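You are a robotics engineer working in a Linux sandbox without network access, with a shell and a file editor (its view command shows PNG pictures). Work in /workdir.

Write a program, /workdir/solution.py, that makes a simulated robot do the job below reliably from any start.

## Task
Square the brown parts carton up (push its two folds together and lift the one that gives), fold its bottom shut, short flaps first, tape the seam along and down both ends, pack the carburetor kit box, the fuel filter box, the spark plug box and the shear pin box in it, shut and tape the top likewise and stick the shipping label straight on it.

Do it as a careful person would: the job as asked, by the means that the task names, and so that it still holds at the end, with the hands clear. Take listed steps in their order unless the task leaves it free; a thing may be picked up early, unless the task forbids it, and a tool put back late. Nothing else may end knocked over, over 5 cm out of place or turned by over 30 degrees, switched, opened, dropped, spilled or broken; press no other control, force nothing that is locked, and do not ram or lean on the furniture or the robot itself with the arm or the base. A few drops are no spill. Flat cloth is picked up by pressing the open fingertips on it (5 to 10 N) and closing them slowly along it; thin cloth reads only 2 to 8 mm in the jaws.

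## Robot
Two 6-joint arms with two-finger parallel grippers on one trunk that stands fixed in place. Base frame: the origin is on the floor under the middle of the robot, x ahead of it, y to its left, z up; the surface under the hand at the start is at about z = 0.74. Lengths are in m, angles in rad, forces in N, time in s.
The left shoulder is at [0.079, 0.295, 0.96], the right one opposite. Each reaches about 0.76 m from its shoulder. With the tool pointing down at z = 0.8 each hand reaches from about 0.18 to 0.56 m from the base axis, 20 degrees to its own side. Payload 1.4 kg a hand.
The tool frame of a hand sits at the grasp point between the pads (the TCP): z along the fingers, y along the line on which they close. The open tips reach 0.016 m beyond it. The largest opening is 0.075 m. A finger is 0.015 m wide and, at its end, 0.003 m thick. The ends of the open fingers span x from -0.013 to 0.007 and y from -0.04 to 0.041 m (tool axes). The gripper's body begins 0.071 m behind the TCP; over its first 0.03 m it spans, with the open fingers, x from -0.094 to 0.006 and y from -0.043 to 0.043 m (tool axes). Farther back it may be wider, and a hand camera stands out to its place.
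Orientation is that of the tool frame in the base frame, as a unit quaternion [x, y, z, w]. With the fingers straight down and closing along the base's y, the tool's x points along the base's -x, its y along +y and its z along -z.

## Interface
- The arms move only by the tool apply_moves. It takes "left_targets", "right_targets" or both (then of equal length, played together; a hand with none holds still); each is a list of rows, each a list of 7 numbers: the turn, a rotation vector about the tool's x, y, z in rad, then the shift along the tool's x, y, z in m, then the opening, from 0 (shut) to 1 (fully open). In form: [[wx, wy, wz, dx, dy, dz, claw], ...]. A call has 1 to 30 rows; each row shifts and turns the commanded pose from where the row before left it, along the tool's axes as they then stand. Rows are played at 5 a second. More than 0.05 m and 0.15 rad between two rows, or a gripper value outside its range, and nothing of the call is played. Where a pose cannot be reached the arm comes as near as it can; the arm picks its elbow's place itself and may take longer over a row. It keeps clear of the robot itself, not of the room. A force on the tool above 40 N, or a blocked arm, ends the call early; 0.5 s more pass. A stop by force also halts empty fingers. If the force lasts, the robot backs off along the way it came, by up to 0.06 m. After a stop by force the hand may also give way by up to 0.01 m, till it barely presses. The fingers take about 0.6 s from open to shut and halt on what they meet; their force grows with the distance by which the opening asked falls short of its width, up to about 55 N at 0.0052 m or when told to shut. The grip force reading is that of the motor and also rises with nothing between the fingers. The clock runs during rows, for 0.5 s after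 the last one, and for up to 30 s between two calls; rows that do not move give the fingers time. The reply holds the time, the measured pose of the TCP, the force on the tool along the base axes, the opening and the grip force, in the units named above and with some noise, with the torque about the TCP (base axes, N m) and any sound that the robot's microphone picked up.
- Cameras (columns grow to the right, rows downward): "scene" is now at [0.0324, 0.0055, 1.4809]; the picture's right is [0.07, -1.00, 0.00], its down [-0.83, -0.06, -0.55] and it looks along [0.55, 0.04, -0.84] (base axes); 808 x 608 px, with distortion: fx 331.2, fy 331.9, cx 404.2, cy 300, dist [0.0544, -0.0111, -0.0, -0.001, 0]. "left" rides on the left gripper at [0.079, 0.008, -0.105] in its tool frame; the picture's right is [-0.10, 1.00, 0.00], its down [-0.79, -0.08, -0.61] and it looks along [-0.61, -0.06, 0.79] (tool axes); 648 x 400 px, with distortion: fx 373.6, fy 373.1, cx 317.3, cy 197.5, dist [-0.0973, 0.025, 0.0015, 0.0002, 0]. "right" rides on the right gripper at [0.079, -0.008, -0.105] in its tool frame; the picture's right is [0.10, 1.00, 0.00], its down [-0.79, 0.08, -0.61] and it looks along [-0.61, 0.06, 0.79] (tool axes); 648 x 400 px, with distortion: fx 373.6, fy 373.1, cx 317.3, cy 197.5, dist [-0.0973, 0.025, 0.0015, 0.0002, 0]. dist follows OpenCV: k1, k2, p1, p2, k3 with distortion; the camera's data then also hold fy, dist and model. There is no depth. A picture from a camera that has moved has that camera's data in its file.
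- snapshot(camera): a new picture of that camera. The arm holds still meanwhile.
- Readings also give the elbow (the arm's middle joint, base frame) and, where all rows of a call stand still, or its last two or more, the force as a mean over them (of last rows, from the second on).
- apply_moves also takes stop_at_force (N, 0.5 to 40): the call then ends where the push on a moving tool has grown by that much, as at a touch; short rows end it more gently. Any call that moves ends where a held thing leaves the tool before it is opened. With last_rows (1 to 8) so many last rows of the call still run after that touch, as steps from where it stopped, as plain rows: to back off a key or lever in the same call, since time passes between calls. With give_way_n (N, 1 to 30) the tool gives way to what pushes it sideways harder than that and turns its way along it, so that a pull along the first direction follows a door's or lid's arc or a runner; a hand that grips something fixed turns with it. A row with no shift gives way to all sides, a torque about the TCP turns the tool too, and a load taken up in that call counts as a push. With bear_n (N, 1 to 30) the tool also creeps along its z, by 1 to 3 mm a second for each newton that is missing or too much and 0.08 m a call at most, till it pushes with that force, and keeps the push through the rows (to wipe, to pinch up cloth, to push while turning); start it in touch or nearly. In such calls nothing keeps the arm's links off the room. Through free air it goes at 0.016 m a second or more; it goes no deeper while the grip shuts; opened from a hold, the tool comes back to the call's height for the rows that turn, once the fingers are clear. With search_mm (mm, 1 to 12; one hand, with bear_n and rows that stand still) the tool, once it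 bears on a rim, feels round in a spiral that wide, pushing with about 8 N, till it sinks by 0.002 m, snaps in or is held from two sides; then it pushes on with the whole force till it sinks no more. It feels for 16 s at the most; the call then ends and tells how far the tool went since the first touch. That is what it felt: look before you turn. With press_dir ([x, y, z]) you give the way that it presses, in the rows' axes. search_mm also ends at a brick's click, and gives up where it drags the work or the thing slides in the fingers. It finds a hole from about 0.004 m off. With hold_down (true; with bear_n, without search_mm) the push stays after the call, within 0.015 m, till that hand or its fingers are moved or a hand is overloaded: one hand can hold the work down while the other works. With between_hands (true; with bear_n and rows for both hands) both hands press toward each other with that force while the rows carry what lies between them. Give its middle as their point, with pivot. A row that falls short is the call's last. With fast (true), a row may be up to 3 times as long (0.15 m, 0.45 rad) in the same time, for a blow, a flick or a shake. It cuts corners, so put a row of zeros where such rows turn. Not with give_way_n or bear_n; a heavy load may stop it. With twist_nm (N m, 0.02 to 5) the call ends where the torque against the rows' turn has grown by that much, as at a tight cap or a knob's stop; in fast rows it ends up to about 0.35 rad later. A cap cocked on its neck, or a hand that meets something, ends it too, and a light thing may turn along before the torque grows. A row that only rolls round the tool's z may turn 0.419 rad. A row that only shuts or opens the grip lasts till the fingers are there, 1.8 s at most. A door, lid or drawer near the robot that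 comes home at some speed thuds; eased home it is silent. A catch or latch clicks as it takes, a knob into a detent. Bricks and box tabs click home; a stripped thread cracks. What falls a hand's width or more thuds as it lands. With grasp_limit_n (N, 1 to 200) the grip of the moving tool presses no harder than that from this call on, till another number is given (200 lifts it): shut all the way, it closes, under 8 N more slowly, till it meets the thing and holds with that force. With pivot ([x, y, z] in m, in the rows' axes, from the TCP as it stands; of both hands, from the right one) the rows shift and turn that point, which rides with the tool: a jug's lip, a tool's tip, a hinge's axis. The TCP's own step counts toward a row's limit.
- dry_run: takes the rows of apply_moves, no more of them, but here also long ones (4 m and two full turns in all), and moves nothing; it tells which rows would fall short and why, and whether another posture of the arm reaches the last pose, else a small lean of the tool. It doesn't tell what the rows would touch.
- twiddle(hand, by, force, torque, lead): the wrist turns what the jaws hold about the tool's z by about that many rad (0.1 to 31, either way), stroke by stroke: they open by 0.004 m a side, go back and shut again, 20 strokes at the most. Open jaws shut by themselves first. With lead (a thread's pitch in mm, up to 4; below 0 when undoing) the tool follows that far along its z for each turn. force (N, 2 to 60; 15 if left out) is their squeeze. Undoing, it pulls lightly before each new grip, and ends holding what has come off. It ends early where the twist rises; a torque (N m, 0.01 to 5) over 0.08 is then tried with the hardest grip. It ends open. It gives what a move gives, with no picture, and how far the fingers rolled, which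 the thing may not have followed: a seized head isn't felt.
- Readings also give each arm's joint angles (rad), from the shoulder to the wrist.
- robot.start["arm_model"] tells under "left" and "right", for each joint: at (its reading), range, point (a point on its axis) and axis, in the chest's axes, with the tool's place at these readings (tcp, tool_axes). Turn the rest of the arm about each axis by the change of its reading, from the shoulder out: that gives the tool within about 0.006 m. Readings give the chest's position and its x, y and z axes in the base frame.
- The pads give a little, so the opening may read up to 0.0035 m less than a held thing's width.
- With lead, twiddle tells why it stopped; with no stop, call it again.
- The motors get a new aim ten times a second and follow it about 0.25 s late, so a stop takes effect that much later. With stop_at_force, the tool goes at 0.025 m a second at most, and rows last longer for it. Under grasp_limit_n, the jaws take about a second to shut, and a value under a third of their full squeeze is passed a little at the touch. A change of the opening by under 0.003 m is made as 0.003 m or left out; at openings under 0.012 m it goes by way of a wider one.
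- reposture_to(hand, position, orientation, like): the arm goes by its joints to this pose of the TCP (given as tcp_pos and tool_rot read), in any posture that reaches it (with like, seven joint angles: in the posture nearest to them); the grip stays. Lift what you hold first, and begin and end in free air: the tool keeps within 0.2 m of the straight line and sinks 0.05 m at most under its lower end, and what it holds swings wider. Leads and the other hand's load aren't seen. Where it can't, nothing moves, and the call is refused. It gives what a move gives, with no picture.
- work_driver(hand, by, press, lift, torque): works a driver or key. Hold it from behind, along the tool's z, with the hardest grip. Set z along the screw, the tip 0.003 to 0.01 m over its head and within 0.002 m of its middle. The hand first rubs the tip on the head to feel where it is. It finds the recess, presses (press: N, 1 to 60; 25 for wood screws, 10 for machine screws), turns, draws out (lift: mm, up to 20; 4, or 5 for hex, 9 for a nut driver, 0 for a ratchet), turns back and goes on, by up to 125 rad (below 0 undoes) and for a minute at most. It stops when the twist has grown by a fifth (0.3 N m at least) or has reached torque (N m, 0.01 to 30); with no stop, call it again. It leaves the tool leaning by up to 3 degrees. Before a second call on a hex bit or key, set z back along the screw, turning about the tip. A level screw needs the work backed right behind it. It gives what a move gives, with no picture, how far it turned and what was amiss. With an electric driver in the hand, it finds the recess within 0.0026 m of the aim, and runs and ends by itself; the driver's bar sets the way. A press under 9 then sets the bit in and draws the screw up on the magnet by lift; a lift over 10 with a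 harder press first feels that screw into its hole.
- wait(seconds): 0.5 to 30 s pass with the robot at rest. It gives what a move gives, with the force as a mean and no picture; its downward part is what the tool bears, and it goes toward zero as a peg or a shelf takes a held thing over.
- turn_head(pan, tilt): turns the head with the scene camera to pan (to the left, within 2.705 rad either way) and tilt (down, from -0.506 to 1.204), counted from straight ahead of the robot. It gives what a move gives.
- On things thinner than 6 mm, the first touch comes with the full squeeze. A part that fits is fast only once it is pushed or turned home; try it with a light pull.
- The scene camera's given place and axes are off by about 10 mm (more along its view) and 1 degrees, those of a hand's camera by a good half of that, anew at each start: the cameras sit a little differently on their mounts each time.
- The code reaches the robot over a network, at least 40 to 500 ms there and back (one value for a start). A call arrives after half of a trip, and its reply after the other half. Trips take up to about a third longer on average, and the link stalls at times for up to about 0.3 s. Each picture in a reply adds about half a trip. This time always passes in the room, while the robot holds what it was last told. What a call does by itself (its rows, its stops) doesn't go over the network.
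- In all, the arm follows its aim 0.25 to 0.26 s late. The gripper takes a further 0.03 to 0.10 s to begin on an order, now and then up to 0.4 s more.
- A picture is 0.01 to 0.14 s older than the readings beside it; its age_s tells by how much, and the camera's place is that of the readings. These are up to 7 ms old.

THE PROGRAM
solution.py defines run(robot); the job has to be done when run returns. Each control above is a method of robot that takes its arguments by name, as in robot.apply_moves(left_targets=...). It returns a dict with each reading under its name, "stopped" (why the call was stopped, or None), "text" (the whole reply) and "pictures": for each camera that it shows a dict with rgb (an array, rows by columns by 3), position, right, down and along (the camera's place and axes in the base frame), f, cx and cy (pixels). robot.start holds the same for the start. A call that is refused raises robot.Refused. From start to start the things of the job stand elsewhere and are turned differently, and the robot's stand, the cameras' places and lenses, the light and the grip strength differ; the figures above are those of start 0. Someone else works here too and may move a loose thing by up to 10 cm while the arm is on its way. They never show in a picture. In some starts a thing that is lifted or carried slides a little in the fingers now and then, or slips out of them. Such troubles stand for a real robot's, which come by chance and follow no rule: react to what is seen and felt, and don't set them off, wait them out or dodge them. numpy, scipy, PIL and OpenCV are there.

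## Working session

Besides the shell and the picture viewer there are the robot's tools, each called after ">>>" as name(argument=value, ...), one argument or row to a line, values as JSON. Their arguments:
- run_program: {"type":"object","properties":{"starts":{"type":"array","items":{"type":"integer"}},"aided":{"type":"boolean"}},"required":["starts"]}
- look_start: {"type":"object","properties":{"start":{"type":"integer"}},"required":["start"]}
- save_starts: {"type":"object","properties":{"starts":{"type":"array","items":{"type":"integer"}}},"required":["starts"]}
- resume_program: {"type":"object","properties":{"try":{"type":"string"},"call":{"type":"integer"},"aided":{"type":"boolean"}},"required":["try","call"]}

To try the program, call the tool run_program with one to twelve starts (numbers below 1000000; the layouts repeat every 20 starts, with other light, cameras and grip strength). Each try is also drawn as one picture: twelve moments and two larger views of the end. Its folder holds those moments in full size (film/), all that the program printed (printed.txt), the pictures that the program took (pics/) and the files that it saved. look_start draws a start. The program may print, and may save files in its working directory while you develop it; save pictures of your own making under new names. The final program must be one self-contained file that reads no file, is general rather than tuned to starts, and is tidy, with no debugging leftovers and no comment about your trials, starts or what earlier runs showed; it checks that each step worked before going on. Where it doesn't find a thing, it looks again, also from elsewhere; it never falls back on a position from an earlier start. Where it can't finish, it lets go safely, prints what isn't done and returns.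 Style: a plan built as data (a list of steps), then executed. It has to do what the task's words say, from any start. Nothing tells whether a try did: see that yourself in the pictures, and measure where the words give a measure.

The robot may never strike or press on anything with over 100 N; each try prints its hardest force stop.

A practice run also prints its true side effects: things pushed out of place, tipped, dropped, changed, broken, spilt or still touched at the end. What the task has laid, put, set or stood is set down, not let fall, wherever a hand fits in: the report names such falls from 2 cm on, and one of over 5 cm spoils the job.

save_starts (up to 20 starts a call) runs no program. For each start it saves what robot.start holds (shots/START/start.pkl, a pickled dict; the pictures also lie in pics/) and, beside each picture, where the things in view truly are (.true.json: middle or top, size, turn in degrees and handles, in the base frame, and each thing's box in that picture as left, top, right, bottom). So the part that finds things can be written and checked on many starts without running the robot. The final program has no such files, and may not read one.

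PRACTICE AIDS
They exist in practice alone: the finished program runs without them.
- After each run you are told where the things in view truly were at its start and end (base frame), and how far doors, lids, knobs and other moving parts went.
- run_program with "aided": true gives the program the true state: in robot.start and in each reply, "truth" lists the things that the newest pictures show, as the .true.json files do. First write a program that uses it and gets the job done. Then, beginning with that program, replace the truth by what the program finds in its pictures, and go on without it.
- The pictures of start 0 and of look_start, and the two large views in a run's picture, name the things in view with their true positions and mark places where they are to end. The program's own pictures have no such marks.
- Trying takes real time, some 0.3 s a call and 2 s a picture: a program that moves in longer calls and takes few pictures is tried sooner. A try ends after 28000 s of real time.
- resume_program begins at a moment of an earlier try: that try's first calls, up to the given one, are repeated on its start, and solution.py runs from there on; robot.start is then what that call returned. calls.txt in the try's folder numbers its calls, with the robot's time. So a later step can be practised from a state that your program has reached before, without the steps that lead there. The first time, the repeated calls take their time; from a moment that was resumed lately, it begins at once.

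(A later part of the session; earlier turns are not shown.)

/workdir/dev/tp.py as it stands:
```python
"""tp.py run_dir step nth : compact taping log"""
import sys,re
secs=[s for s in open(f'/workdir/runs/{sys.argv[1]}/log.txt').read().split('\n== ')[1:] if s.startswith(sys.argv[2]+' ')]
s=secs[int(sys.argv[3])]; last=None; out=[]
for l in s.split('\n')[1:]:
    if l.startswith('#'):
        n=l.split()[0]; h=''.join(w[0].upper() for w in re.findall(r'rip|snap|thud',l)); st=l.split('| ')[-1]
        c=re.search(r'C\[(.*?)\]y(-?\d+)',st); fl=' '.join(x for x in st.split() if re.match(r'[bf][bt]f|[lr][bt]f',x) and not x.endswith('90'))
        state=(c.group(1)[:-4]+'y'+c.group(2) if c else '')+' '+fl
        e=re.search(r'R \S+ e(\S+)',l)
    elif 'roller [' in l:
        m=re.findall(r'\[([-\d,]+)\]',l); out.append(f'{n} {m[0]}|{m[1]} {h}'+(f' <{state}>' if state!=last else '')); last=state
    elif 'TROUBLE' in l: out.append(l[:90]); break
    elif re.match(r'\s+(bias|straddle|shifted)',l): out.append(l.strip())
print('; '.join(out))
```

>>> run_program(
  starts=[26,46,80,89,86,88,66,82,44,90,91,92],
  aided=true,
)

```text
start 26: the program ran to its end; ended at 1766 s after 1053 calls; force stops 0; side effects: none; picture: runs/112_start26/film.png
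truly, at the start (base frame, m): carburetor kit box middle [0.629, 0.15, 0.757], turned 6.0 degrees; brown parts carton inside top [0.249, -0.147, 0.818], turned -104.0 degrees; fuel filter box middle [0.513, 0.075, 0.761], turned -151.0 degrees; spark plug box middle [0.345, 0.072, 0.753], turned -134.0 degrees; shear pin box middle [0.519, 0.231, 0.755], turned -135.0 degrees; shipping label middle [0.223, -0.471, 0.815], turned -147.0 degrees; brown parts carton left wall middle [0.302, -0.129, 0.748], turned to 2.0 degrees (shut 90.0, open 0.0); brown parts carton left bottom flap middle [0.218, -0.108, 0.748], turned to 0.0 degrees (shut 90.0, open 0.0); brown parts carton front bottom flap middle [0.207, -0.137, 0.742], turned to 0.0 degrees (shut 90.0, open 0.0); brown parts carton back wall middle [0.259, -0.304, 0.751], turned to 178.0 degrees (shut 90.0, open 0.0); brown parts carton left top flap middle [0.387, -0.151, 0.748], turned to 0.0 degrees (shut 90.0, open 0.0); brown parts carton front top flap middle [0.384, -0.181, 0.742], turned to 0.0 degrees (shut 90.0, open 0.0); brown parts carton back bottom flap middle [0.17, -0.282, 0.751], turned to 0.0 degrees (shut 90.0, open 0.0); brown parts carton back top flap middle [0.348, -0.326, 0.751], turned to 0.0 degrees (shut 90.0, open 0.0); label feeder middle [0.238, -0.493, 0.777], turned -147.0 degrees; carton leaflet middle [0.614, -0.409, 0.873], turned -137.0 degrees
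truly, at the end (base frame, m): brown parts carton middle [0.423, 0.086, 0.795], turned 11.0 degrees; carburetor kit box middle [0.38, 0.039, 0.764], turned 13.0 degrees; fuel filter box middle [0.4, -0.035, 0.768], turned -169.0 degrees; spark plug box middle [0.494, -0.018, 0.76], turned -170.0 degrees; shear pin box middle [0.481, 0.048, 0.762], turned -168.0 degrees; carton leaflet middle [0.614, -0.409, 0.873], turned -137.0 degrees
truly, parts that move: brown parts carton left wall turns from 90 (shut) to 0 (open) degrees: 2 at the start, 2 to 135 on the way, 87.4 at the end; brown parts carton left bottom flap turns from 90 (shut) to 0 (open) degrees: 0 at the start, 0 to 149.5 on the way, 89.8 at the end; brown parts carton front bottom flap turns from 90 (shut) to 0 (open) degrees: 0 at the start, 0 to 90.3 on the way, 90 at the end; brown parts carton back wall turns from 90 (shut) to 0 (open) degrees: 178 at the start, 45 to 178 on the way, 92.6 at the end; brown parts carton left top flap turns from 90 (shut) to 0 (open) degrees: 0 at the start, -79.2 to 135.3 on the way, 90 at the end; brown parts carton front top flap turns from 90 (shut) to 0 (open) degrees: 0 at the start, -1.9 to 90.3 on the way, 90.3 at the end; brown parts carton back bottom flap turns from 90 (shut) to 0 (open) degrees: 0 at the start, -78.2 to 90.3 on the way, 90 at the end; brown parts carton back top flap turns from 90 (shut) to 0 (open) degrees: 0 at the start, -0.5 to 90.3 on the way, 90.2 at the end

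start 46: the program ran to its end; ended at 1751 s after 983 calls; force stops 0; side effects: none; picture: runs/112_start46/film.png
truly, at the start (base frame, m): carburetor kit box middle [0.629, 0.15, 0.757], turned 6.0 degrees; brown parts carton inside top [0.249, -0.147, 0.818], turned -104.0 degrees; fuel filter box middle [0.513, 0.075, 0.761], turned -151.0 degrees; spark plug box middle [0.345, 0.072, 0.753], turned -134.0 degrees; shear pin box middle [0.519, 0.231, 0.755], turned -135.0 degrees; shipping label middle [0.223, -0.471, 0.815], turned -147.0 degrees; brown parts carton back top flap middle [0.348, -0.326, 0.751], turned to 0.0 degrees (shut 90.0, open 0.0); brown parts carton back wall middle [0.259, -0.304, 0.751], turned to 178.0 degrees (shut 90.0, open 0.0); brown parts carton front top flap middle [0.384, -0.181, 0.742], turned to 0.0 degrees (shut 90.0, open 0.0); brown parts carton left top flap middle [0.387, -0.151, 0.748], turned to 0.0 degrees (shut 90.0, open 0.0); brown parts carton left wall middle [0.302, -0.129, 0.748], turned to 2.0 degrees (shut 90.0, open 0.0); brown parts carton back bottom flap middle [0.17, -0.282, 0.751], turned to 0.0 degrees (shut 90.0, open 0.0); brown parts carton front bottom flap middle [0.207, -0.137, 0.742], turned to 0.0 degrees (shut 90.0, open 0.0); brown parts carton left bottom flap middle [0.218, -0.108, 0.748], turned to 0.0 degrees (shut 90.0, open 0.0); label feeder middle [0.238, -0.493, 0.777], turned -147.0 degrees; carton leaflet middle [0.614, -0.409, 0.873], turned -137.0 degrees
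truly, at the end (base frame, m): brown parts carton middle [0.425, 0.089, 0.795], turned 11.0 degrees; carburetor kit box middle [0.385, 0.034, 0.764], turned 10.0 degrees; fuel filter box middle [0.395, -0.031, 0.768], turned -168.0 degrees; spark plug box middle [0.491, -0.014, 0.76], turned -169.0 degrees; shear pin box middle [0.48, 0.054, 0.762], turned -170.0 degrees; carton leaflet middle [0.614, -0.409, 0.873], turned -137.0 degrees
truly, parts that move: brown parts carton back top flap turns from 90 (shut) to 0 (open) degrees: 0 at the start, -0.8 to 90.3 on the way, 90.2 at the end; brown parts carton back wall turns from 90 (shut) to 0 (open) degrees: 178 at the start, 45 to 178 on the way, 92.5 at the end; brown parts carton front top flap turns from 90 (shut) to 0 (open) degrees: 0 at the start, -0.5 to 90.3 on the way, 90.3 at the end; brown parts carton left top flap turns from 90 (shut) to 0 (open) degrees: 0 at the start, -76.3 to 135.3 on the way, 90 at the end; brown parts carton left wall turns from 90 (shut) to 0 (open) degrees: 2 at the start, 2 to 135 on the way, 87.5 at the end; brown parts carton back bottom flap turns from 90 (shut) to 0 (open) degrees: 0 at the start, -74 to 90.3 on the way, 90 at the end; brown parts carton front bottom flap turns from 90 (shut) to 0 (open) degrees: 0 at the start, 0 to 90.3 on the way, 90 at the end; brown parts carton left bottom flap turns from 90 (shut) to 0 (open) degrees: 0 at the start, 0 to 147.1 on the way, 89.8 at the end

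start 80: the program ran to its end; ended at 1361 s after 818 calls; force stops 0; side effects: none; picture: runs/112_start80/film.png
truly, at the start (base frame, m): brown parts carton middle [0.413, 0.027, 0.742], turned -75.0 degrees; carburetor kit box middle [0.301, 0.264, 0.757], turned 61.0 degrees; brown parts carton inside top [0.368, 0.015, 0.818], turned -75.0 degrees; fuel filter box middle [0.413, 0.206, 0.761], turned 171.0 degrees; spark plug box middle [0.573, 0.145, 0.753], turned 87.0 degrees; shear pin box middle [0.355, 0.4, 0.755], turned 145.0 degrees; shipping label middle [0.621, -0.263, 0.815], turned -75.0 degrees; brown parts carton back bottom flap middle [0.364, -0.142, 0.751], turned to 0.0 degrees (shut 90.0, open 0.0); brown parts carton front bottom flap middle [0.325, 0.003, 0.742], turned to 0.0 degrees (shut 90.0, open 0.0); brown parts carton left bottom flap middle [0.321, 0.033, 0.748], turned to 0.0 degrees (shut 90.0, open 0.0); brown parts carton back wall middle [0.452, -0.118, 0.751], turned to 178.0 degrees (shut 90.0, open 0.0); brown parts carton left wall middle [0.406, 0.056, 0.748], turned to 2.0 degrees (shut 90.0, open 0.0); brown parts carton back top flap middle [0.541, -0.094, 0.751], turned to 0.0 degrees (shut 90.0, open 0.0); brown parts carton front top flap middle [0.502, 0.05, 0.742], turned to 0.0 degrees (shut 90.0, open 0.0); brown parts carton left top flap middle [0.49, 0.079, 0.748], turned to 0.0 degrees (shut 90.0, open 0.0); red tape gun middle [0.379, -0.373, 0.769], turned -5.0 degrees
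truly, at the end (base frame, m): brown parts carton middle [0.432, 0.12, 0.795], turned 9.0 degrees; carburetor kit box middle [0.401, 0.071, 0.764], turned 11.0 degrees; fuel filter box middle [0.406, 0.004, 0.768], turned -170.0 degrees; spark plug box middle [0.501, 0.018, 0.76], turned 9.0 degrees; shear pin box middle [0.491, 0.086, 0.762], turned -171.0 degrees; red tape gun middle [0.377, -0.373, 0.769], turned -5.0 degrees
truly, parts that move: brown parts carton back bottom flap turns from 90 (shut) to 0 (open) degrees: 0 at the start, -50.8 to 90.3 on the way, 90 at the end; brown parts carton front bottom flap turns from 90 (shut) to 0 (open) degrees: 0 at the start, 0 to 90.3 on the way, 90 at the end; brown parts carton left bottom flap turns from 90 (shut) to 0 (open) degrees: 0 at the start, -0.4 to 148.9 on the way, 89.7 at the end; brown parts carton back wall turns from 90 (shut) to 0 (open) degrees: 178 at the start, 45 to 178 on the way, 92.5 at the end; brown parts carton left wall turns from 90 (shut) to 0 (open) degrees: 2 at the start, 2 to 135 on the way, 87.5 at the end; brown parts carton back top flap turns from 90 (shut) to 0 (open) degrees: 0 at the start, -1.5 to 90.3 on the way, 90.2 at the end; brown parts carton front top flap turns from 90 (shut) to 0 (open) degrees: 0 at the start, 0 to 90.3 on the way, 90.3 at the end; brown parts carton left top flap turns from 90 (shut) to 0 (open) degrees: 0 at the start, -75.9 to 135.3 on the way, 89.9 at the end

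start 89: the program ran to its end; ended at 1395 s after 857 calls; force stops 0; side effects: none; picture: runs/112_start89/film.png
truly, at the start (base frame, m): brown parts carton middle [0.348, -0.061, 0.742], turned -62.0 degrees; carburetor kit box middle [0.454, 0.253, 0.757], turned -48.0 degrees; brown parts carton inside top [0.307, -0.084, 0.818], turned -62.0 degrees; fuel filter box middle [0.443, 0.149, 0.761], turned -173.0 degrees; spark plug box middle [0.263, 0.163, 0.753], turned -167.0 degrees; shear pin box middle [0.296, 0.345, 0.755], turned 51.0 degrees; shipping label middle [0.609, -0.359, 0.815], turned -93.0 degrees; brown parts carton front bottom flap middle [0.268, -0.105, 0.742], turned to 0.0 degrees (shut 90.0, open 0.0); brown parts carton left bottom flap middle [0.257, -0.076, 0.748], turned to 0.0 degrees (shut 90.0, open 0.0); brown parts carton back bottom flap middle [0.339, -0.237, 0.751], turned to 0.0 degrees (shut 90.0, open 0.0); brown parts carton left wall middle [0.334, -0.035, 0.748], turned to 2.0 degrees (shut 90.0, open 0.0); brown parts carton back wall middle [0.42, -0.193, 0.751], turned to 178.0 degrees (shut 90.0, open 0.0); brown parts carton left top flap middle [0.411, 0.007, 0.748], turned to 0.0 degrees (shut 90.0, open 0.0); brown parts carton front top flap middle [0.429, -0.018, 0.742], turned to 0.0 degrees (shut 90.0, open 0.0); brown parts carton back top flap middle [0.5, -0.15, 0.751], turned to 0.0 degrees (shut 90.0, open 0.0)
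truly, at the end (base frame, m): brown parts carton middle [0.419, 0.118, 0.795], turned 13.0 degrees; carburetor kit box middle [0.378, 0.06, 0.764], turned 16.0 degrees; fuel filter box middle [0.396, -0.006, 0.768], turned -170.0 degrees; spark plug box middle [0.489, 0.015, 0.76], turned -171.0 degrees; shear pin box middle [0.472, 0.083, 0.762], turned 13.0 degrees; red tape gun middle [0.402, -0.52, 0.769], turned -3.0 degrees
truly, parts that move: brown parts carton front bottom flap turns from 90 (shut) to 0 (open) degrees: 0 at the start, -4.8 to 90.3 on the way, 90 at the end; brown parts carton left bottom flap turns from 90 (shut) to 0 (open) degrees: 0 at the start, 0 to 151.8 on the way, 89.8 at the end; brown parts carton back bottom flap turns from 90 (shut) to 0 (open) degrees: 0 at the start, -72.7 to 90.3 on the way, 90 at the end; brown parts carton left wall turns from 90 (shut) to 0 (open) degrees: 2 at the start, 2 to 135 on the way, 87.8 at the end; brown parts carton back wall turns from 90 (shut) to 0 (open) degrees: 178 at the start, 45 to 178 on the way, 92.2 at the end; brown parts carton left top flap turns from 90 (shut) to 0 (open) degrees: 0 at the start, -76.5 to 135.3 on the way, 90 at the end; brown parts carton front top flap turns from 90 (shut) to 0 (open) degrees: 0 at the start, -1.9 to 90.3 on the way, 90.3 at the end; brown parts carton back top flap turns from 90 (shut) to 0 (open) degrees: 0 at the start, -2.2 to 90.3 on the way, 90.2 at the end

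start 86: the program ran to its end; ended at 1739 s after 1039 calls; force stops 0; side effects: none; picture: runs/112_start86/film.png
truly, at the start (base frame, m): carburetor kit box middle [0.629, 0.15, 0.757], turned 6.0 degrees; brown parts carton inside top [0.249, -0.147, 0.818], turned -104.0 degrees; fuel filter box middle [0.513, 0.075, 0.761], turned -151.0 degrees; spark plug box middle [0.345, 0.072, 0.753], turned -134.0 degrees; shear pin box middle [0.519, 0.231, 0.755], turned -135.0 degrees; shipping label middle [0.223, -0.471, 0.815], turned -147.0 degrees; brown parts carton front top flap middle [0.384, -0.181, 0.742], turned to 0.0 degrees (shut 90.0, open 0.0); brown parts carton left top flap middle [0.387, -0.151, 0.748], turned to 0.0 degrees (shut 90.0, open 0.0); brown parts carton back top flap middle [0.348, -0.326, 0.751], turned to 0.0 degrees (shut 90.0, open 0.0); brown parts carton left wall middle [0.302, -0.129, 0.748], turned to 2.0 degrees (shut 90.0, open 0.0); brown parts carton back wall middle [0.259, -0.304, 0.751], turned to 178.0 degrees (shut 90.0, open 0.0); brown parts carton left bottom flap middle [0.218, -0.108, 0.748], turned to 0.0 degrees (shut 90.0, open 0.0); brown parts carton front bottom flap middle [0.207, -0.137, 0.742], turned to 0.0 degrees (shut 90.0, open 0.0); brown parts carton back bottom flap middle [0.17, -0.282, 0.751], turned to 0.0 degrees (shut 90.0, open 0.0); carton leaflet middle [0.614, -0.409, 0.873], turned -137.0 degrees; label feeder middle [0.238, -0.493, 0.777], turned -147.0 degrees
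truly, at the end (base frame, m): brown parts carton middle [0.424, 0.082, 0.795], turned 10.0 degrees; carburetor kit box middle [0.391, 0.027, 0.764], turned 13.0 degrees; fuel filter box middle [0.401, -0.038, 0.768], turned -170.0 degrees; spark plug box middle [0.491, -0.023, 0.76], turned -171.0 degrees; shear pin box middle [0.484, 0.044, 0.762], turned -171.0 degrees; carton leaflet middle [0.614, -0.409, 0.873], turned -137.0 degrees
truly, parts that move: brown parts carton front top flap turns from 90 (shut) to 0 (open) degrees: 0 at the start, -1.3 to 90.3 on the way, 90.3 at the end; brown parts carton left top flap turns from 90 (shut) to 0 (open) degrees: 0 at the start, -63 to 135.3 on the way, 90 at the end; brown parts carton back top flap turns from 90 (shut) to 0 (open) degrees: 0 at the start, -0.5 to 90.3 on the way, 90.2 at the end; brown parts carton left wall turns from 90 (shut) to 0 (open) degrees: 2 at the start, 2 to 135 on the way, 87.5 at the end; brown parts carton back wall turns from 90 (shut) to 0 (open) degrees: 178 at the start, 45 to 178 on the way, 92.5 at the end; brown parts carton left bottom flap turns from 90 (shut) to 0 (open) degrees: 0 at the start, 0 to 148 on the way, 89.7 at the end; brown parts carton front bottom flap turns from 90 (shut) to 0 (open) degrees: 0 at the start, 0 to 90.3 on the way, 90 at the end; brown parts carton back bottom flap turns from 90 (shut) to 0 (open) degrees: 0 at the start, -83.4 to 90.3 on the way, 90 at the end

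start 88: the program ran to its end; ended at 1389 s after 901 calls; force stops 0; side effects: none; picture: runs/112_start88/film.png
truly, at the start (base frame, m): brown parts carton middle [0.43, 0.015, 0.742], turned -90.0 degrees; carburetor kit box middle [0.516, 0.378, 0.757], turned -5.0 degrees; brown parts carton inside top [0.383, 0.015, 0.818], turned -90.0 degrees; fuel filter box middle [0.53, 0.284, 0.761], turned -42.0 degrees; spark plug box middle [0.313, 0.286, 0.753], turned 172.0 degrees; shear pin box middle [0.327, 0.404, 0.755], turned -26.0 degrees; shipping label middle [0.6, -0.305, 0.815], turned -90.0 degrees; brown parts carton back bottom flap middle [0.339, -0.135, 0.751], turned to 0.0 degrees (shut 90.0, open 0.0); brown parts carton front bottom flap middle [0.339, 0.015, 0.742], turned to 0.0 degrees (shut 90.0, open 0.0); brown parts carton left bottom flap middle [0.343, 0.045, 0.748], turned to 0.0 degrees (shut 90.0, open 0.0); brown parts carton back wall middle [0.43, -0.135, 0.751], turned to 178.0 degrees (shut 90.0, open 0.0); brown parts carton left wall middle [0.43, 0.045, 0.748], turned to 2.0 degrees (shut 90.0, open 0.0); brown parts carton back top flap middle [0.521, -0.135, 0.751], turned to 0.0 degrees (shut 90.0, open 0.0); brown parts carton front top flap middle [0.521, 0.015, 0.742], turned to 0.0 degrees (shut 90.0, open 0.0); brown parts carton left top flap middle [0.517, 0.045, 0.748], turned to 0.0 degrees (shut 90.0, open 0.0)
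truly, at the end (base frame, m): brown parts carton middle [0.455, 0.021, 0.795], turned -25.0 degrees; carburetor kit box middle [0.401, 0.001, 0.764], turned -25.0 degrees; brown parts carton inside top [0.422, -0.048, 0.748], turned -25.0 degrees; fuel filter box middle [0.368, -0.062, 0.768], turned -25.0 degrees; spark plug box middle [0.454, -0.099, 0.76], turned 157.0 degrees; shear pin box middle [0.483, -0.042, 0.762], turned -24.0 degrees; shipping label middle [0.6, -0.305, 0.815], turned -90.0 degrees; red tape gun middle [0.478, -0.404, 0.769], turned -71.0 degrees
truly, parts that move: brown parts carton back bottom flap turns from 90 (shut) to 0 (open) degrees: 0 at the start, -65.3 to 90.3 on the way, 90 at the end; brown parts carton front bottom flap turns from 90 (shut) to 0 (open) degrees: 0 at the start, -3.3 to 90.3 on the way, 90 at the end; brown parts carton left bottom flap turns from 90 (shut) to 0 (open) degrees: 0 at the start, 0 to 151.1 on the way, 89.8 at the end; brown parts carton back wall turns from 90 (shut) to 0 (open) degrees: 178 at the start, 45 to 178 on the way, 92.6 at the end; brown parts carton left wall turns from 90 (shut) to 0 (open) degrees: 2 at the start, 2 to 135 on the way, 87.4 at the end; brown parts carton back top flap turns from 90 (shut) to 0 (open) degrees: 0 at the start, -2.4 to 90.3 on the way, 90.3 at the end; brown parts carton front top flap turns from 90 (shut) to 0 (open) degrees: 0 at the start, -0.3 to 90.3 on the way, 90.3 at the end; brown parts carton left top flap turns from 90 (shut) to 0 (open) degrees: 0 at the start, -72.1 to 135.3 on the way, 90 at the end

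start 66: the program ran to its end; ended at 1636 s after 1019 calls; force stops 0; side effects: none; picture: runs/112_start66/film.png
truly, at the start (base frame, m): carburetor kit box middle [0.629, 0.15, 0.757], turned 6.0 degrees; brown parts carton inside top [0.249, -0.147, 0.818], turned -104.0 degrees; fuel filter box middle [0.513, 0.075, 0.761], turned -151.0 degrees; spark plug box middle [0.345, 0.072, 0.753], turned -134.0 degrees; shear pin box middle [0.519, 0.231, 0.755], turned -135.0 degrees; shipping label middle [0.223, -0.471, 0.815], turned -147.0 degrees; brown parts carton back top flap middle [0.348, -0.326, 0.751], turned to 0.0 degrees (shut 90.0, open 0.0); brown parts carton back wall middle [0.259, -0.304, 0.751], turned to 178.0 degrees (shut 90.0, open 0.0); brown parts carton front top flap middle [0.384, -0.181, 0.742], turned to 0.0 degrees (shut 90.0, open 0.0); brown parts carton left top flap middle [0.387, -0.151, 0.748], turned to 0.0 degrees (shut 90.0, open 0.0); brown parts carton left wall middle [0.302, -0.129, 0.748], turned to 2.0 degrees (shut 90.0, open 0.0); brown parts carton back bottom flap middle [0.17, -0.282, 0.751], turned to 0.0 degrees (shut 90.0, open 0.0); brown parts carton front bottom flap middle [0.207, -0.137, 0.742], turned to 0.0 degrees (shut 90.0, open 0.0); brown parts carton left bottom flap middle [0.218, -0.108, 0.748], turned to 0.0 degrees (shut 90.0, open 0.0); label feeder middle [0.238, -0.493, 0.777], turned -147.0 degrees; carton leaflet middle [0.614, -0.409, 0.873], turned -137.0 degrees
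truly, at the end (base frame, m): brown parts carton middle [0.421, 0.081, 0.795], turned 10.0 degrees; carburetor kit box middle [0.384, 0.029, 0.764], turned 13.0 degrees; fuel filter box middle [0.394, -0.037, 0.768], turned -170.0 degrees; spark plug box middle [0.488, -0.023, 0.76], turned -172.0 degrees; shear pin box middle [0.478, 0.042, 0.762], turned -171.0 degrees; carton leaflet middle [0.614, -0.409, 0.873], turned -137.0 degrees
truly, parts that move: brown parts carton back top flap turns from 90 (shut) to 0 (open) degrees: 0 at the start, -1.3 to 90.3 on the way, 90.2 at the end; brown parts carton back wall turns from 90 (shut) to 0 (open) degrees: 178 at the start, 45 to 178 on the way, 92.4 at the end; brown parts carton front top flap turns from 90 (shut) to 0 (open) degrees: 0 at the start, -2.2 to 90.3 on the way, 90.3 at the end; brown parts carton left top flap turns from 90 (shut) to 0 (open) degrees: 0 at the start, -39.7 to 135.3 on the way, 90 at the end; brown parts carton left wall turns from 90 (shut) to 0 (open) degrees: 2 at the start, 2 to 135 on the way, 87.6 at the end; brown parts carton back bottom flap turns from 90 (shut) to 0 (open) degrees: 0 at the start, -79.4 to 90.3 on the way, 90 at the end; brown parts carton front bottom flap turns from 90 (shut) to 0 (open) degrees: 0 at the start, 0 to 90.3 on the way, 90 at the end; brown parts carton left bottom flap turns from 90 (shut) to 0 (open) degrees: 0 at the start, 0 to 147.3 on the way, 89.8 at the end

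start 82: the program ran to its end; ended at 1393 s after 851 calls; force stops 0; side effects: none; picture: runs/112_start82/film.png
truly, at the start (base frame, m): brown parts carton middle [0.359, -0.049, 0.742], turned -71.0 degrees; carburetor kit box middle [0.316, 0.298, 0.757], turned 180.0 degrees; brown parts carton inside top [0.315, -0.064, 0.818], turned -71.0 degrees; fuel filter box middle [0.542, 0.258, 0.761], turned -8.0 degrees; spark plug box middle [0.3, 0.145, 0.753], turned -114.0 degrees; shear pin box middle [0.535, 0.149, 0.755], turned -52.0 degrees; shipping label middle [0.666, -0.315, 0.815], turned -95.0 degrees; brown parts carton back bottom flap middle [0.322, -0.22, 0.751], turned to 0.0 degrees (shut 90.0, open 0.0); brown parts carton front bottom flap middle [0.273, -0.078, 0.742], turned to 0.0 degrees (shut 90.0, open 0.0); brown parts carton left bottom flap middle [0.267, -0.049, 0.748], turned to 0.0 degrees (shut 90.0, open 0.0); brown parts carton left top flap middle [0.432, 0.008, 0.748], turned to 0.0 degrees (shut 90.0, open 0.0); brown parts carton back wall middle [0.408, -0.19, 0.751], turned to 178.0 degrees (shut 90.0, open 0.0); brown parts carton left wall middle [0.349, -0.02, 0.748], turned to 2.0 degrees (shut 90.0, open 0.0); brown parts carton front top flap middle [0.446, -0.019, 0.742], turned to 0.0 degrees (shut 90.0, open 0.0); brown parts carton back top flap middle [0.495, -0.16, 0.751], turned to 0.0 degrees (shut 90.0, open 0.0); red tape gun middle [0.433, -0.41, 0.769], turned -2.0 degrees
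truly, at the end (base frame, m): brown parts carton middle [0.431, 0.116, 0.795], turned 10.0 degrees; carburetor kit box middle [0.395, 0.067, 0.764], turned -166.0 degrees; fuel filter box middle [0.408, 0.001, 0.768], turned 12.0 degrees; spark plug box middle [0.499, 0.018, 0.76], turned -168.0 degrees; shear pin box middle [0.493, 0.083, 0.762], turned 10.0 degrees; red tape gun middle [0.432, -0.411, 0.769], turned -4.0 degrees
truly, parts that move: brown parts carton back bottom flap turns from 90 (shut) to 0 (open) degrees: 0 at the start, -79.1 to 90.3 on the way, 90 at the end; brown parts carton front bottom flap turns from 90 (shut) to 0 (open) degrees: 0 at the start, 0 to 90.3 on the way, 90 at the end; brown parts carton left bottom flap turns from 90 (shut) to 0 (open) degrees: 0 at the start, 0 to 147.9 on the way, 89.8 at the end; brown parts carton left top flap turns from 90 (shut) to 0 (open) degrees: 0 at the start, -70.6 to 135.3 on the way, 89.9 at the end; brown parts carton back wall turns from 90 (shut) to 0 (open) degrees: 178 at the start, 45 to 178 on the way, 92.6 at the end; brown parts carton left wall turns from 90 (shut) to 0 (open) degrees: 2 at the start, 2 to 135 on the way, 87.4 at the end; brown parts carton front top flap turns from 90 (shut) to 0 (open) degrees: 0 at the start, 0 to 90.3 on the way, 90.2 at the end; brown parts carton back top flap turns from 90 (shut) to 0 (open) degrees: 0 at the start, -1 to 90.3 on the way, 90.2 at the end

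start 44: the program ran to its end; ended at 1562 s after 781 calls; force stops 0; side effects: none; picture: runs/112_start44/film.png
truly, at the start (base frame, m): brown parts carton middle [0.486, 0.032, 0.742], turned -103.0 degrees; carburetor kit box middle [0.486, 0.302, 0.757], turned 117.0 degrees; brown parts carton inside top [0.44, 0.043, 0.818], turned -103.0 degrees; fuel filter box middle [0.503, 0.441, 0.761], turned -79.0 degrees; spark plug box middle [0.37, 0.311, 0.753], turned -159.0 degrees; shear pin box middle [0.416, 0.464, 0.755], turned 71.0 degrees; shipping label middle [0.674, -0.242, 0.815], turned -92.0 degrees; brown parts carton back bottom flap middle [0.363, -0.092, 0.751], turned to 0.0 degrees (shut 90.0, open 0.0); brown parts carton left bottom flap middle [0.408, 0.082, 0.748], turned to 0.0 degrees (shut 90.0, open 0.0); brown parts carton front bottom flap middle [0.397, 0.053, 0.742], turned to 0.0 degrees (shut 90.0, open 0.0); brown parts carton back wall middle [0.452, -0.113, 0.751], turned to 178.0 degrees (shut 90.0, open 0.0); brown parts carton left wall middle [0.493, 0.062, 0.748], turned to 2.0 degrees (shut 90.0, open 0.0); brown parts carton back top flap middle [0.54, -0.134, 0.751], turned to 0.0 degrees (shut 90.0, open 0.0); brown parts carton left top flap middle [0.578, 0.042, 0.748], turned to 0.0 degrees (shut 90.0, open 0.0); brown parts carton front top flap middle [0.575, 0.012, 0.742], turned to 0.0 degrees (shut 90.0, open 0.0); red tape gun middle [0.424, -0.353, 0.769], turned 1.0 degrees
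truly, at the end (base frame, m): brown parts carton middle [0.433, 0.116, 0.795], turned 8.0 degrees; carburetor kit box middle [0.398, 0.07, 0.764], turned -169.0 degrees; fuel filter box middle [0.407, 0.001, 0.768], turned 11.0 degrees; spark plug box middle [0.498, 0.015, 0.76], turned -172.0 degrees; shear pin box middle [0.491, 0.084, 0.762], turned 9.0 degrees; red tape gun middle [0.44, -0.355, 0.769], turned 1.0 degrees
truly, parts that move: brown parts carton back bottom flap turns from 90 (shut) to 0 (open) degrees: 0 at the start, -83.1 to 90.3 on the way, 90 at the end; brown parts carton left bottom flap turns from 90 (shut) to 0 (open) degrees: 0 at the start, 0 to 150.2 on the way, 89.8 at the end; brown parts carton front bottom flap turns from 90 (shut) to 0 (open) degrees: 0 at the start, 0 to 90.3 on the way, 90 at the end; brown parts carton back wall turns from 90 (shut) to 0 (open) degrees: 178 at the start, 45 to 178 on the way, 92.3 at the end; brown parts carton left wall turns from 90 (shut) to 0 (open) degrees: 2 at the start, 2 to 135 on the way, 87.7 at the end; brown parts carton back top flap turns from 90 (shut) to 0 (open) degrees: 0 at the start, -0.9 to 90.3 on the way, 90.2 at the end; brown parts carton left top flap turns from 90 (shut) to 0 (open) degrees: 0 at the start, -73.3 to 135.4 on the way, 89.9 at the end; brown parts carton front top flap turns from 90 (shut) to 0 (open) degrees: 0 at the start, -0.9 to 90.3 on the way, 90.3 at the end

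start 90: the program ran to its end; ended at 1377 s after 850 calls; force stops 1, the hardest at 40 N; side effects: none; picture: runs/112_start90/film.png
truly, at the start (base frame, m): brown parts carton middle [0.272, -0.085, 0.742], turned -78.0 degrees; carburetor kit box middle [0.481, 0.024, 0.757], turned 22.0 degrees; brown parts carton inside top [0.226, -0.094, 0.818], turned -78.0 degrees; fuel filter box middle [0.421, 0.347, 0.761], turned 62.0 degrees; spark plug box middle [0.3, 0.142, 0.753], turned -81.0 degrees; shear pin box middle [0.273, 0.265, 0.755], turned -81.0 degrees; shipping label middle [0.565, -0.389, 0.815], turned -80.0 degrees; brown parts carton left top flap middle [0.351, -0.037, 0.748], turned to 0.0 degrees (shut 90.0, open 0.0); brown parts carton left wall middle [0.266, -0.055, 0.748], turned to 2.0 degrees (shut 90.0, open 0.0); brown parts carton front top flap middle [0.361, -0.066, 0.742], turned to 0.0 degrees (shut 90.0, open 0.0); brown parts carton back wall middle [0.303, -0.231, 0.751], turned to 178.0 degrees (shut 90.0, open 0.0); brown parts carton back top flap middle [0.392, -0.213, 0.751], turned to 0.0 degrees (shut 90.0, open 0.0); brown parts carton back bottom flap middle [0.213, -0.25, 0.751], turned to 0.0 degrees (shut 90.0, open 0.0); brown parts carton front bottom flap middle [0.183, -0.104, 0.742], turned to 0.0 degrees (shut 90.0, open 0.0); brown parts carton left bottom flap middle [0.18, -0.073, 0.748], turned to 0.0 degrees (shut 90.0, open 0.0); red tape gun middle [0.328, -0.419, 0.769], turned -6.0 degrees
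truly, at the end (base frame, m): brown parts carton middle [0.437, 0.115, 0.795], turned 9.0 degrees; carburetor kit box middle [0.407, 0.064, 0.764], turned 9.0 degrees; fuel filter box middle [0.416, -0.006, 0.768], turned 9.0 degrees; spark plug box middle [0.51, 0.015, 0.76], turned 10.0 degrees; shear pin box middle [0.497, 0.081, 0.762], turned 11.0 degrees; shipping label middle [0.446, 0.073, 0.85], turned -81.0 degrees; red tape gun middle [0.334, -0.431, 0.769], turned -7.0 degrees; label feeder middle [0.591, -0.384, 0.777], turned -80.0 degrees
truly, parts that move: brown parts carton left top flap turns from 90 (shut) to 0 (open) degrees: 0 at the start, -67.1 to 135.3 on the way, 89.9 at the end; brown parts carton left wall turns from 90 (shut) to 0 (open) degrees: 2 at the start, 2 to 135 on the way, 88.5 at the end; brown parts carton front top flap turns from 90 (shut) to 0 (open) degrees: 0 at the start, 0 to 90.3 on the way, 90.2 at the end; brown parts carton back wall turns from 90 (shut) to 0 (open) degrees: 178 at the start, 45 to 178 on the way, 91.5 at the end; brown parts carton back top flap turns from 90 (shut) to 0 (open) degrees: 0 at the start, -1.2 to 90.3 on the way, 90.2 at the end; brown parts carton back bottom flap turns from 90 (shut) to 0 (open) degrees: 0 at the start, -80.2 to 90.3 on the way, 90 at the end; brown parts carton front bottom flap turns from 90 (shut) to 0 (open) degrees: 0 at the start, 0 to 90.3 on the way, 90 at the end; brown parts carton left bottom flap turns from 90 (shut) to 0 (open) degrees: 0 at the start, 0 to 149.4 on the way, 89.8 at the end

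start 91: the program ran to its end; ended at 1342 s after 836 calls; force stops 0; side effects: none; picture: runs/112_start91/film.png
truly, at the start (base frame, m): brown parts carton middle [0.373, -0.058, 0.742], turned -119.0 degrees; carburetor kit box middle [0.488, 0.278, 0.757], turned 83.0 degrees; brown parts carton inside top [0.332, -0.035, 0.818], turned -119.0 degrees; fuel filter box middle [0.453, 0.157, 0.761], turned -93.0 degrees; spark plug box middle [0.355, 0.337, 0.753], turned -129.0 degrees; shear pin box middle [0.375, 0.135, 0.755], turned 122.0 degrees; shipping label middle [0.595, -0.313, 0.815], turned -100.0 degrees; brown parts carton back wall middle [0.301, -0.189, 0.751], turned to 178.0 degrees (shut 90.0, open 0.0); brown parts carton back bottom flap middle [0.221, -0.145, 0.751], turned to 0.0 degrees (shut 90.0, open 0.0); brown parts carton left wall middle [0.388, -0.032, 0.748], turned to 2.0 degrees (shut 90.0, open 0.0); brown parts carton front bottom flap middle [0.294, -0.014, 0.742], turned to 0.0 degrees (shut 90.0, open 0.0); brown parts carton back top flap middle [0.38, -0.233, 0.751], turned to 0.0 degrees (shut 90.0, open 0.0); brown parts carton left bottom flap middle [0.312, 0.011, 0.748], turned to 0.0 degrees (shut 90.0, open 0.0); brown parts carton front top flap middle [0.453, -0.102, 0.742], turned to 0.0 degrees (shut 90.0, open 0.0); brown parts carton left top flap middle [0.464, -0.074, 0.748], turned to 0.0 degrees (shut 90.0, open 0.0); red tape gun middle [0.379, -0.37, 0.769], turned 2.0 degrees
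truly, at the end (base frame, m): brown parts carton middle [0.428, 0.114, 0.795], turned 9.0 degrees; carburetor kit box middle [0.394, 0.063, 0.764], turned 11.0 degrees; fuel filter box middle [0.403, -0.008, 0.768], turned -173.0 degrees; spark plug box middle [0.497, 0.01, 0.76], turned -169.0 degrees; shear pin box middle [0.487, 0.076, 0.762], turned -171.0 degrees; red tape gun middle [0.371, -0.368, 0.769], turned 2.0 degrees
truly, parts that move: brown parts carton back wall turns from 90 (shut) to 0 (open) degrees: 178 at the start, 45 to 178 on the way, 92.3 at the end; brown parts carton back bottom flap turns from 90 (shut) to 0 (open) degrees: 0 at the start, -77.2 to 90.3 on the way, 90 at the end; brown parts carton left wall turns from 90 (shut) to 0 (open) degrees: 2 at the start, 2 to 135 on the way, 87.7 at the end; brown parts carton front bottom flap turns from 90 (shut) to 0 (open) degrees: 0 at the start, 0 to 90.3 on the way, 90 at the end; brown parts carton back top flap turns from 90 (shut) to 0 (open) degrees: 0 at the start, -0.5 to 90.3 on the way, 90.2 at the end; brown parts carton left bottom flap turns from 90 (shut) to 0 (open) degrees: 0 at the start, 0 to 150.5 on the way, 89.8 at the end; brown parts carton front top flap turns from 90 (shut) to 0 (open) degrees: 0 at the start, 0 to 90.3 on the way, 90.3 at the end; brown parts carton left top flap turns from 90 (shut) to 0 (open) degrees: 0 at the start, -64.4 to 135.3 on the way, 89.9 at the end

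start 92: the program ran to its end; ended at 292 s after 162 calls; force stops 0; side effects: none; picture: runs/112_start92/film.png
truly, at the start (base frame, m): brown parts carton middle [0.422, 0.019, 0.742], turned -82.0 degrees; carburetor kit box middle [0.422, 0.247, 0.757], turned -101.0 degrees; brown parts carton inside top [0.375, 0.012, 0.818], turned -82.0 degrees; fuel filter box middle [0.404, 0.355, 0.761], turned 0.0 degrees; spark plug box middle [0.221, 0.347, 0.753], turned -162.0 degrees; shear pin box middle [0.278, 0.185, 0.755], turned 44.0 degrees; shipping label middle [0.392, -0.353, 0.815], turned -91.0 degrees; brown parts carton front bottom flap middle [0.331, 0.006, 0.742], turned to 0.0 degrees (shut 90.0, open 0.0); brown parts carton left bottom flap middle [0.331, 0.036, 0.748], turned to 0.0 degrees (shut 90.0, open 0.0); brown parts carton back bottom flap middle [0.352, -0.142, 0.751], turned to 0.0 degrees (shut 90.0, open 0.0); brown parts carton left wall middle [0.418, 0.049, 0.748], turned to 2.0 degrees (shut 90.0, open 0.0); brown parts carton back wall middle [0.443, -0.13, 0.751], turned to 178.0 degrees (shut 90.0, open 0.0); brown parts carton left top flap middle [0.504, 0.061, 0.748], turned to 0.0 degrees (shut 90.0, open 0.0); brown parts carton front top flap middle [0.512, 0.031, 0.742], turned to 0.0 degrees (shut 90.0, open 0.0); brown parts carton back top flap middle [0.533, -0.117, 0.751], turned to 0.0 degrees (shut 90.0, open 0.0); label feeder middle [0.418, -0.353, 0.777], turned -91.0 degrees
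truly, at the end (base frame, m): shipping label middle [0.392, -0.353, 0.815], turned -91.0 degrees; red tape gun middle [0.346, -0.522, 0.769], turned 6.0 degrees; label feeder middle [0.418, -0.353, 0.777], turned -91.0 degrees
truly, parts that move: brown parts carton front bottom flap turns from 90 (shut) to 0 (open) degrees: 0 at the start, 0 to 0 on the way, 0 at the end; brown parts carton left bottom flap turns from 90 (shut) to 0 (open) degrees: 0 at the start, 0 to 0 on the way, 0 at the end; brown parts carton back bottom flap turns from 90 (shut) to 0 (open) degrees: 0 at the start, 0 to 0 on the way, 0 at the end; brown parts carton left wall turns from 90 (shut) to 0 (open) degrees: 2 at the start, 2 to 2 on the way, 2 at the end; brown parts carton back wall turns from 90 (shut) to 0 (open) degrees: 178 at the start, 178 to 178 on the way, 178 at the end; brown parts carton left top flap turns from 90 (shut) to 0 (open) degrees: 0 at the start, 0 to 0 on the way, 0 at the end; brown parts carton front top flap turns from 90 (shut) to 0 (open) degrees: 0 at the start, 0 to 0 on the way, 0 at the end; brown parts carton back top flap turns from 90 (shut) to 0 (open) degrees: 0 at the start, 0 to 0 on the way, 0 at the end
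```

```bash
cd /workdir; dev/st 112 150; grep -h "^    sight" runs/112_*/log.txt | cut -c1-100; grep -h "^    gun \[" runs/112_*/log.txt | awk '{print $3":"$2}' | sort -n | head -8
```

```text
112_start26 #843 25 '(stopped in row 7 (right hand): the held thing left the tool; the commanded pose is now the measured one)') @grip_gun:1871<take_gun:2114
    END done t 1766 real 2231
112_start44 END done t 1562 real 1950
112_start46 END done t 1751 real 2195
112_start66 #546 18 'the carburetor kit box is not where it was') @see_box:2319<grip_box:2338<pack:2489
    END done t 1636 real 2088
112_start80 END done t 1361 real 1735
112_start82 #466 18 'the carburetor kit box is not where it was') @see_box:2319<grip_box:2338<pack:2489
    END done t 1393 real 1804
112_start86 #100 1 'the fuel filter box is not where it was') @see_box:2319<grip_box:2336<move_box:2428<clear_work_area:244
    #146 1 '(stopped in row 4 (left hand): the held thing left the tool; the commanded pose is now the measured one)') @travel:661<travel:1251<put_box:2349<move_box:2430
    #589 18 '(stopped in row 6 (left hand): the held thing left the tool; the commanded pose is now the measured one)') @grip_box:2343<pack:2489
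    END done t 1739 real 2193
112_start88 #662 26 'the tape does not run in one piece down the near end') @near_end:2109<tape:2126
    #738 26 'the tape does not run in one piece down the near end') @near_end:2109<tape:2126
    #814 26 'the tape does not run in one piece down the near end') @near_end:2109<tape:2126
    #889 26 'the tape does not run in one piece down the near end') @near_end:2109<tape:2126
    END FAIL 26 t 1389 real 2095
112_start89 #308 9 '(stopped in row 8 (right hand): the held thing left the tool; the commanded pose is now the measured one)') @grip_gun:1871<take_gun:2114
    END done t 1395 real 1752
112_start90 #747 27 '(stopped in row 5 (right hand): the held thing left the tool; the commanded pose is now the measured one)') @lay_gun:1882<put_gun:2132
    END done t 1377 real 1757
112_start91 #71 1 'the carburetor kit box is not where it was') @see_box:2319<grip_box:2338<move_box:2428<clear_work_area:244
    END done t 1342 real 1734
112_start92 #83 1 'the spark plug box is not to be seen') @find:1282<clear_work_area:2439
    #107 1 'the spark plug box is not to be seen') @find:1282<clear_work_area:2439
    #131 1 'the spark plug box is not to be seen') @find:1282<clear_work_area:2439
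    #155 1 'the spark plug box is not to be seen') @find:1282<clear_work_area:2439
    END FAIL 1 t 292 real 314
    sight -167m -3m 68 3 76 [157,-2,46] [154,-9,48]
    sight 400m -4m 94 1 72 [153,-1,53] [149,-5,56]
    sight -91m 3m 70 8 78 [158,-7,40] [153,-5,36]
    sight -326m 2m 87 7 75 [161,0,47] [153,0,45]
    sight -132m 6m 82 7 81 [155,-1,43] [147,0,37]
    sight -642m 9m 91 6 78 [158,-1,55] [148,3,54]
    sight -268m 14m 84 1 85 [157,-1,43] [148,9,52]
    sight 135m 19m 96 1 84 [155,-2,56] [145,12,65]
    sight 450m 4m 71 4 80 [152,-6,39] [148,-2,41]
    sight 544m 6m 91 4 77 [156,-3,45] [148,2,46]
    sight 2.8 4m 87 7 79 [157,-4,39] [148,8,36]
    sight -5m -0m 90 6 73 [161,-1,44] [149,-4,43]
    sight -23m 1m 78 7 74 [157,0,41] [147,-2,41]
    sight 3.0 -3m 83 6 72 [163,-1,47] [151,2,47]
    sight -15m -2m 81 0 77 [155,-1,53] [171,-1,46]
    sight -217m -2m 88 0 73 [156,0,39] [168,-2,29]
    sight -97m -2m 87 0 73 [154,1,41] [167,0,29]
    sight 85m -3m 87 0 72 [154,2,36] [168,1,26]
    sight 2.3 -3m 85 0 72 [156,2,39] [170,8,30]
    sight 3.7 5m 57 0 81 [153,-5,52] [164,11,49]
    sight -527m 6m 86 0 77 [155,2,44] [164,8,37]
    sight -269m 1m 77 7 78 [154,-2,53] [149,-1,47]
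    sight -160m 2m 87 7 76 [155,-6,57] [146,-5,52]
    sight 232m 3m 75 4 79 [153,-5,55] [144,-3,54]
    sight -259m 2m 86 4 74 [156,-1,62] [151,-4,60]
65:[-27,-6,-98]
86:[-16,-13,-4]
87:[-17,-11,-8]
87:[-6,-11,-10]
88:[2,7,-4]
89:[-24,-12,-3]
89:[-31,-5,-1]
89:[-5,-6,-5]
```

```bash
cd /workdir; python3 dev/tp.py 112_start88 26 0; python3 dev/tp.py 112_start88 26 1 | cut -c600-; python3 dev/tp.py 112_start88 10 0 | cut -c600-; grep -n "find\|move " runs/112_start92/log.txt | head -20 | cut -c1-140; ls runs/112_start92/ | grep scene | head -20 | tr '\n' ' '
```

```text
straddle [-4,1,1]; shifted [-2,1,0] 13m; #624 154,2,-35|166,7,-45  <425,-49y-25 >; #625 122,-3,-62|136,2,-72 ; #626 113,1,-52|126,8,-63 ; #627 108,1,-48|120,7,-58 ; #628 109,2,-45|120,7,-56 ; #629 131,3,-36|120,8,-49 RSR; #630 122,0,-28|120,4,-42 ; #631 121,-2,-24|122,2,-37 R; #632 121,-4,-17|122,0,-31 ; #633 121,-1,-9|122,3,-23 ; #634 117,0,-2|121,5,-15 R; #635 113,1,3|122,6,-10 ; #636 113,1,10|120,7,-2 ; #637 107,2,19|115,7,6 ; #638 103,2,22|112,8,10 ; #639 91,1,25|100,7,12 ; #640 87,5,24|95,9,12 R; bias [-3,4,-5]; #642 70,-3,14|77,1,12 R; #643 47,-1,15|53,2,12 R; #644 22,-1,15|27,3,12 R; #646 -11,0,15|-6,6,12 R; #647 -46,1,15|-40,7,12 R; #648 -72,-1,13|-67,5,12 RR; #649 -94,-2,10|-92,6,11 R; #653 -99,-3,9|-95,1,11 R; #654 -101,-3,14|-100,1,9 ; #655 -103,-2,14|-100,4,12 ; #656 -109,-2,13|-107,3,10 ; #657 -127,-4,-2|-123,2,-4 ; #658 -131,10,-14|-128,17,-14 ; #659 -155,4,-44|-152,11,-47 ; #662 -159,-1,55|-154,6,50 ; TROUBLE 26 Trouble('the tape does not run in one piece down the near end')
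2 R; #722 -14,0,14|-7,6,12 R; #723 -47,1,13|-39,5,12 R; #724 -74,-2,10|-68,4,12 R; #725 -96,-1,8|-92,7,11 R; #729 -100,0,8|-95,3,12 R; #730 -106,-3,13|-103,2,11 ; #731 -108,-3,12|-105,2,11 ; #732 -112,-2,13|-109,2,10 ; #733 -127,-7,-4|-124,-1,-4 ; #734 -132,11,-16|-125,18,-13 ; #735 -154,6,-41|-152,14,-44 ; #738 -158,-3,54|-154,4,50 ; TROUBLE 26 Trouble('the tape does not run in one piece down the near end')
 #257 -43,2,16|-35,6,14 R < btf2 lbf91>; #258 -70,1,14|-63,7,13 R; #259 -90,-1,12|-87,5,12 RR; #263 -97,-2,12|-92,3,13 ; #264 -101,-3,12|-97,1,13 ; #265 -102,-4,12|-98,0,14 ; #266 -105,-2,13|-100,3,13 ; #267 -110,1,12|-109,4,12 ; #268 -128,-6,-7|-125,-1,-6 ; #269 -129,7,-15|-126,14,-13 ; #270 -128,6,-18|-123,10,-13 R; #271 -127,2,-18|-124,8,-14  < lbf91>; #272 -127,3,-23|-124,6,-19 ; #273 -127,1,-40|-123,5,-35 R < ftf2 lbf91>; #274 -127,2,-49|-123,7,-44 R; #275 -126,-3,-58|-123,2,-56  < lbf91>; #276 -130,-2,-57|-124,2,-54 S < ftf2 lbf91>; #277 -151,-4,-51|-149,1,-51 ; #280 -156,1,64|-157,6,63 
63:    find tape gun ([260,-538,769] 7.0 87 100)
64:    find flat carton ([429,-52,740] 9.1 96 100)
65:    find shipping label ([389,-345,815] -385m 93 100)
66:    find carburetor kit box ([415,247,740] 79.0 96 100)
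67:    find fuel filter box None
68:    find spark plug box None
69:    find shear pin box ([273,184,740] 45.5 99 100)
72:    find fuel filter box ([395,356,740] 2.4 90 100)
73:    find spark plug box None
76:    find spark plug box ([166,323,740] 28.8 75 30)
81:== 1 move the boxes out of the way (call 68, t 120)
83:    find fuel filter box ([395,353,740] 4.0 65 100)
85:    find spark plug box None
88:    find spark plug box None
91:    find spark plug box None
96:    find spark plug box None
101:    find spark plug box None
103:  print: Trying to move the boxes out of the way: the spark plug box is not to be seen.
105:  @ find:1282 < clear_work_area:2439 < carry_out:2790
112:== 1 move the boxes out of the way (call 89, t 160)
v004_scene.pkl v006_scene.pkl v008_scene.pkl v010_scene.pkl v061_scene.pkl v063_scene.pkl v065_scene.pkl v067_scene.pkl v069_scene.pkl v070_scene.pkl v072_scene.pkl v074_scene.pkl v077_scene.pkl v081_scene.pkl v084_scene.pkl v090_scene.pkl v092_scene.pkl v094_scene.pkl v096_scene.pkl v098_scene.pkl 
```

```bash
cd /workdir; sed -n 60,102p runs/112_start92/log.txt | grep -n "look\|find" | cut -c1-80 | head -30; python3 dev/views.py 3 0.8 - runs/112_start92/v061_scene.pkl runs/112_start92/v065_scene.pkl runs/112_start92/v081_scene.pkl
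```

```text
1:#59 look right | lw2
3:#61 look scene | 
4:    find tape gun ([260,-538,769] 7.0 87 100)
5:    find flat carton ([429,-52,740] 9.1 96 100)
6:    find shipping label ([389,-345,815] -385m 93 100)
7:    find carburetor kit box ([415,247,740] 79.0 96 100)
8:    find fuel filter box None
9:    find spark plug box None
10:    find shear pin box ([273,184,740] 45.5 99 100)
12:#63 look scene | 
13:    find fuel filter box ([395,356,740] 2.4 90 100)
14:    find spark plug box None
16:#65 look scene | 
17:    find spark plug box ([166,323,740] 28.8 75 30)
19:#67 look scene | 
23:#69 look scene | 
24:    find fuel filter box ([395,353,740] 4.0 65 100)
25:#70 look scene | 
26:    find spark plug box None
28:#72 look scene | 
29:    find spark plug box None
31:#74 look scene | 
32:    find spark plug box None
35:#77 look scene | lw2
37:    find spark plug box None
40:#81 look scene | lw2
42:    find spark plug box None
```

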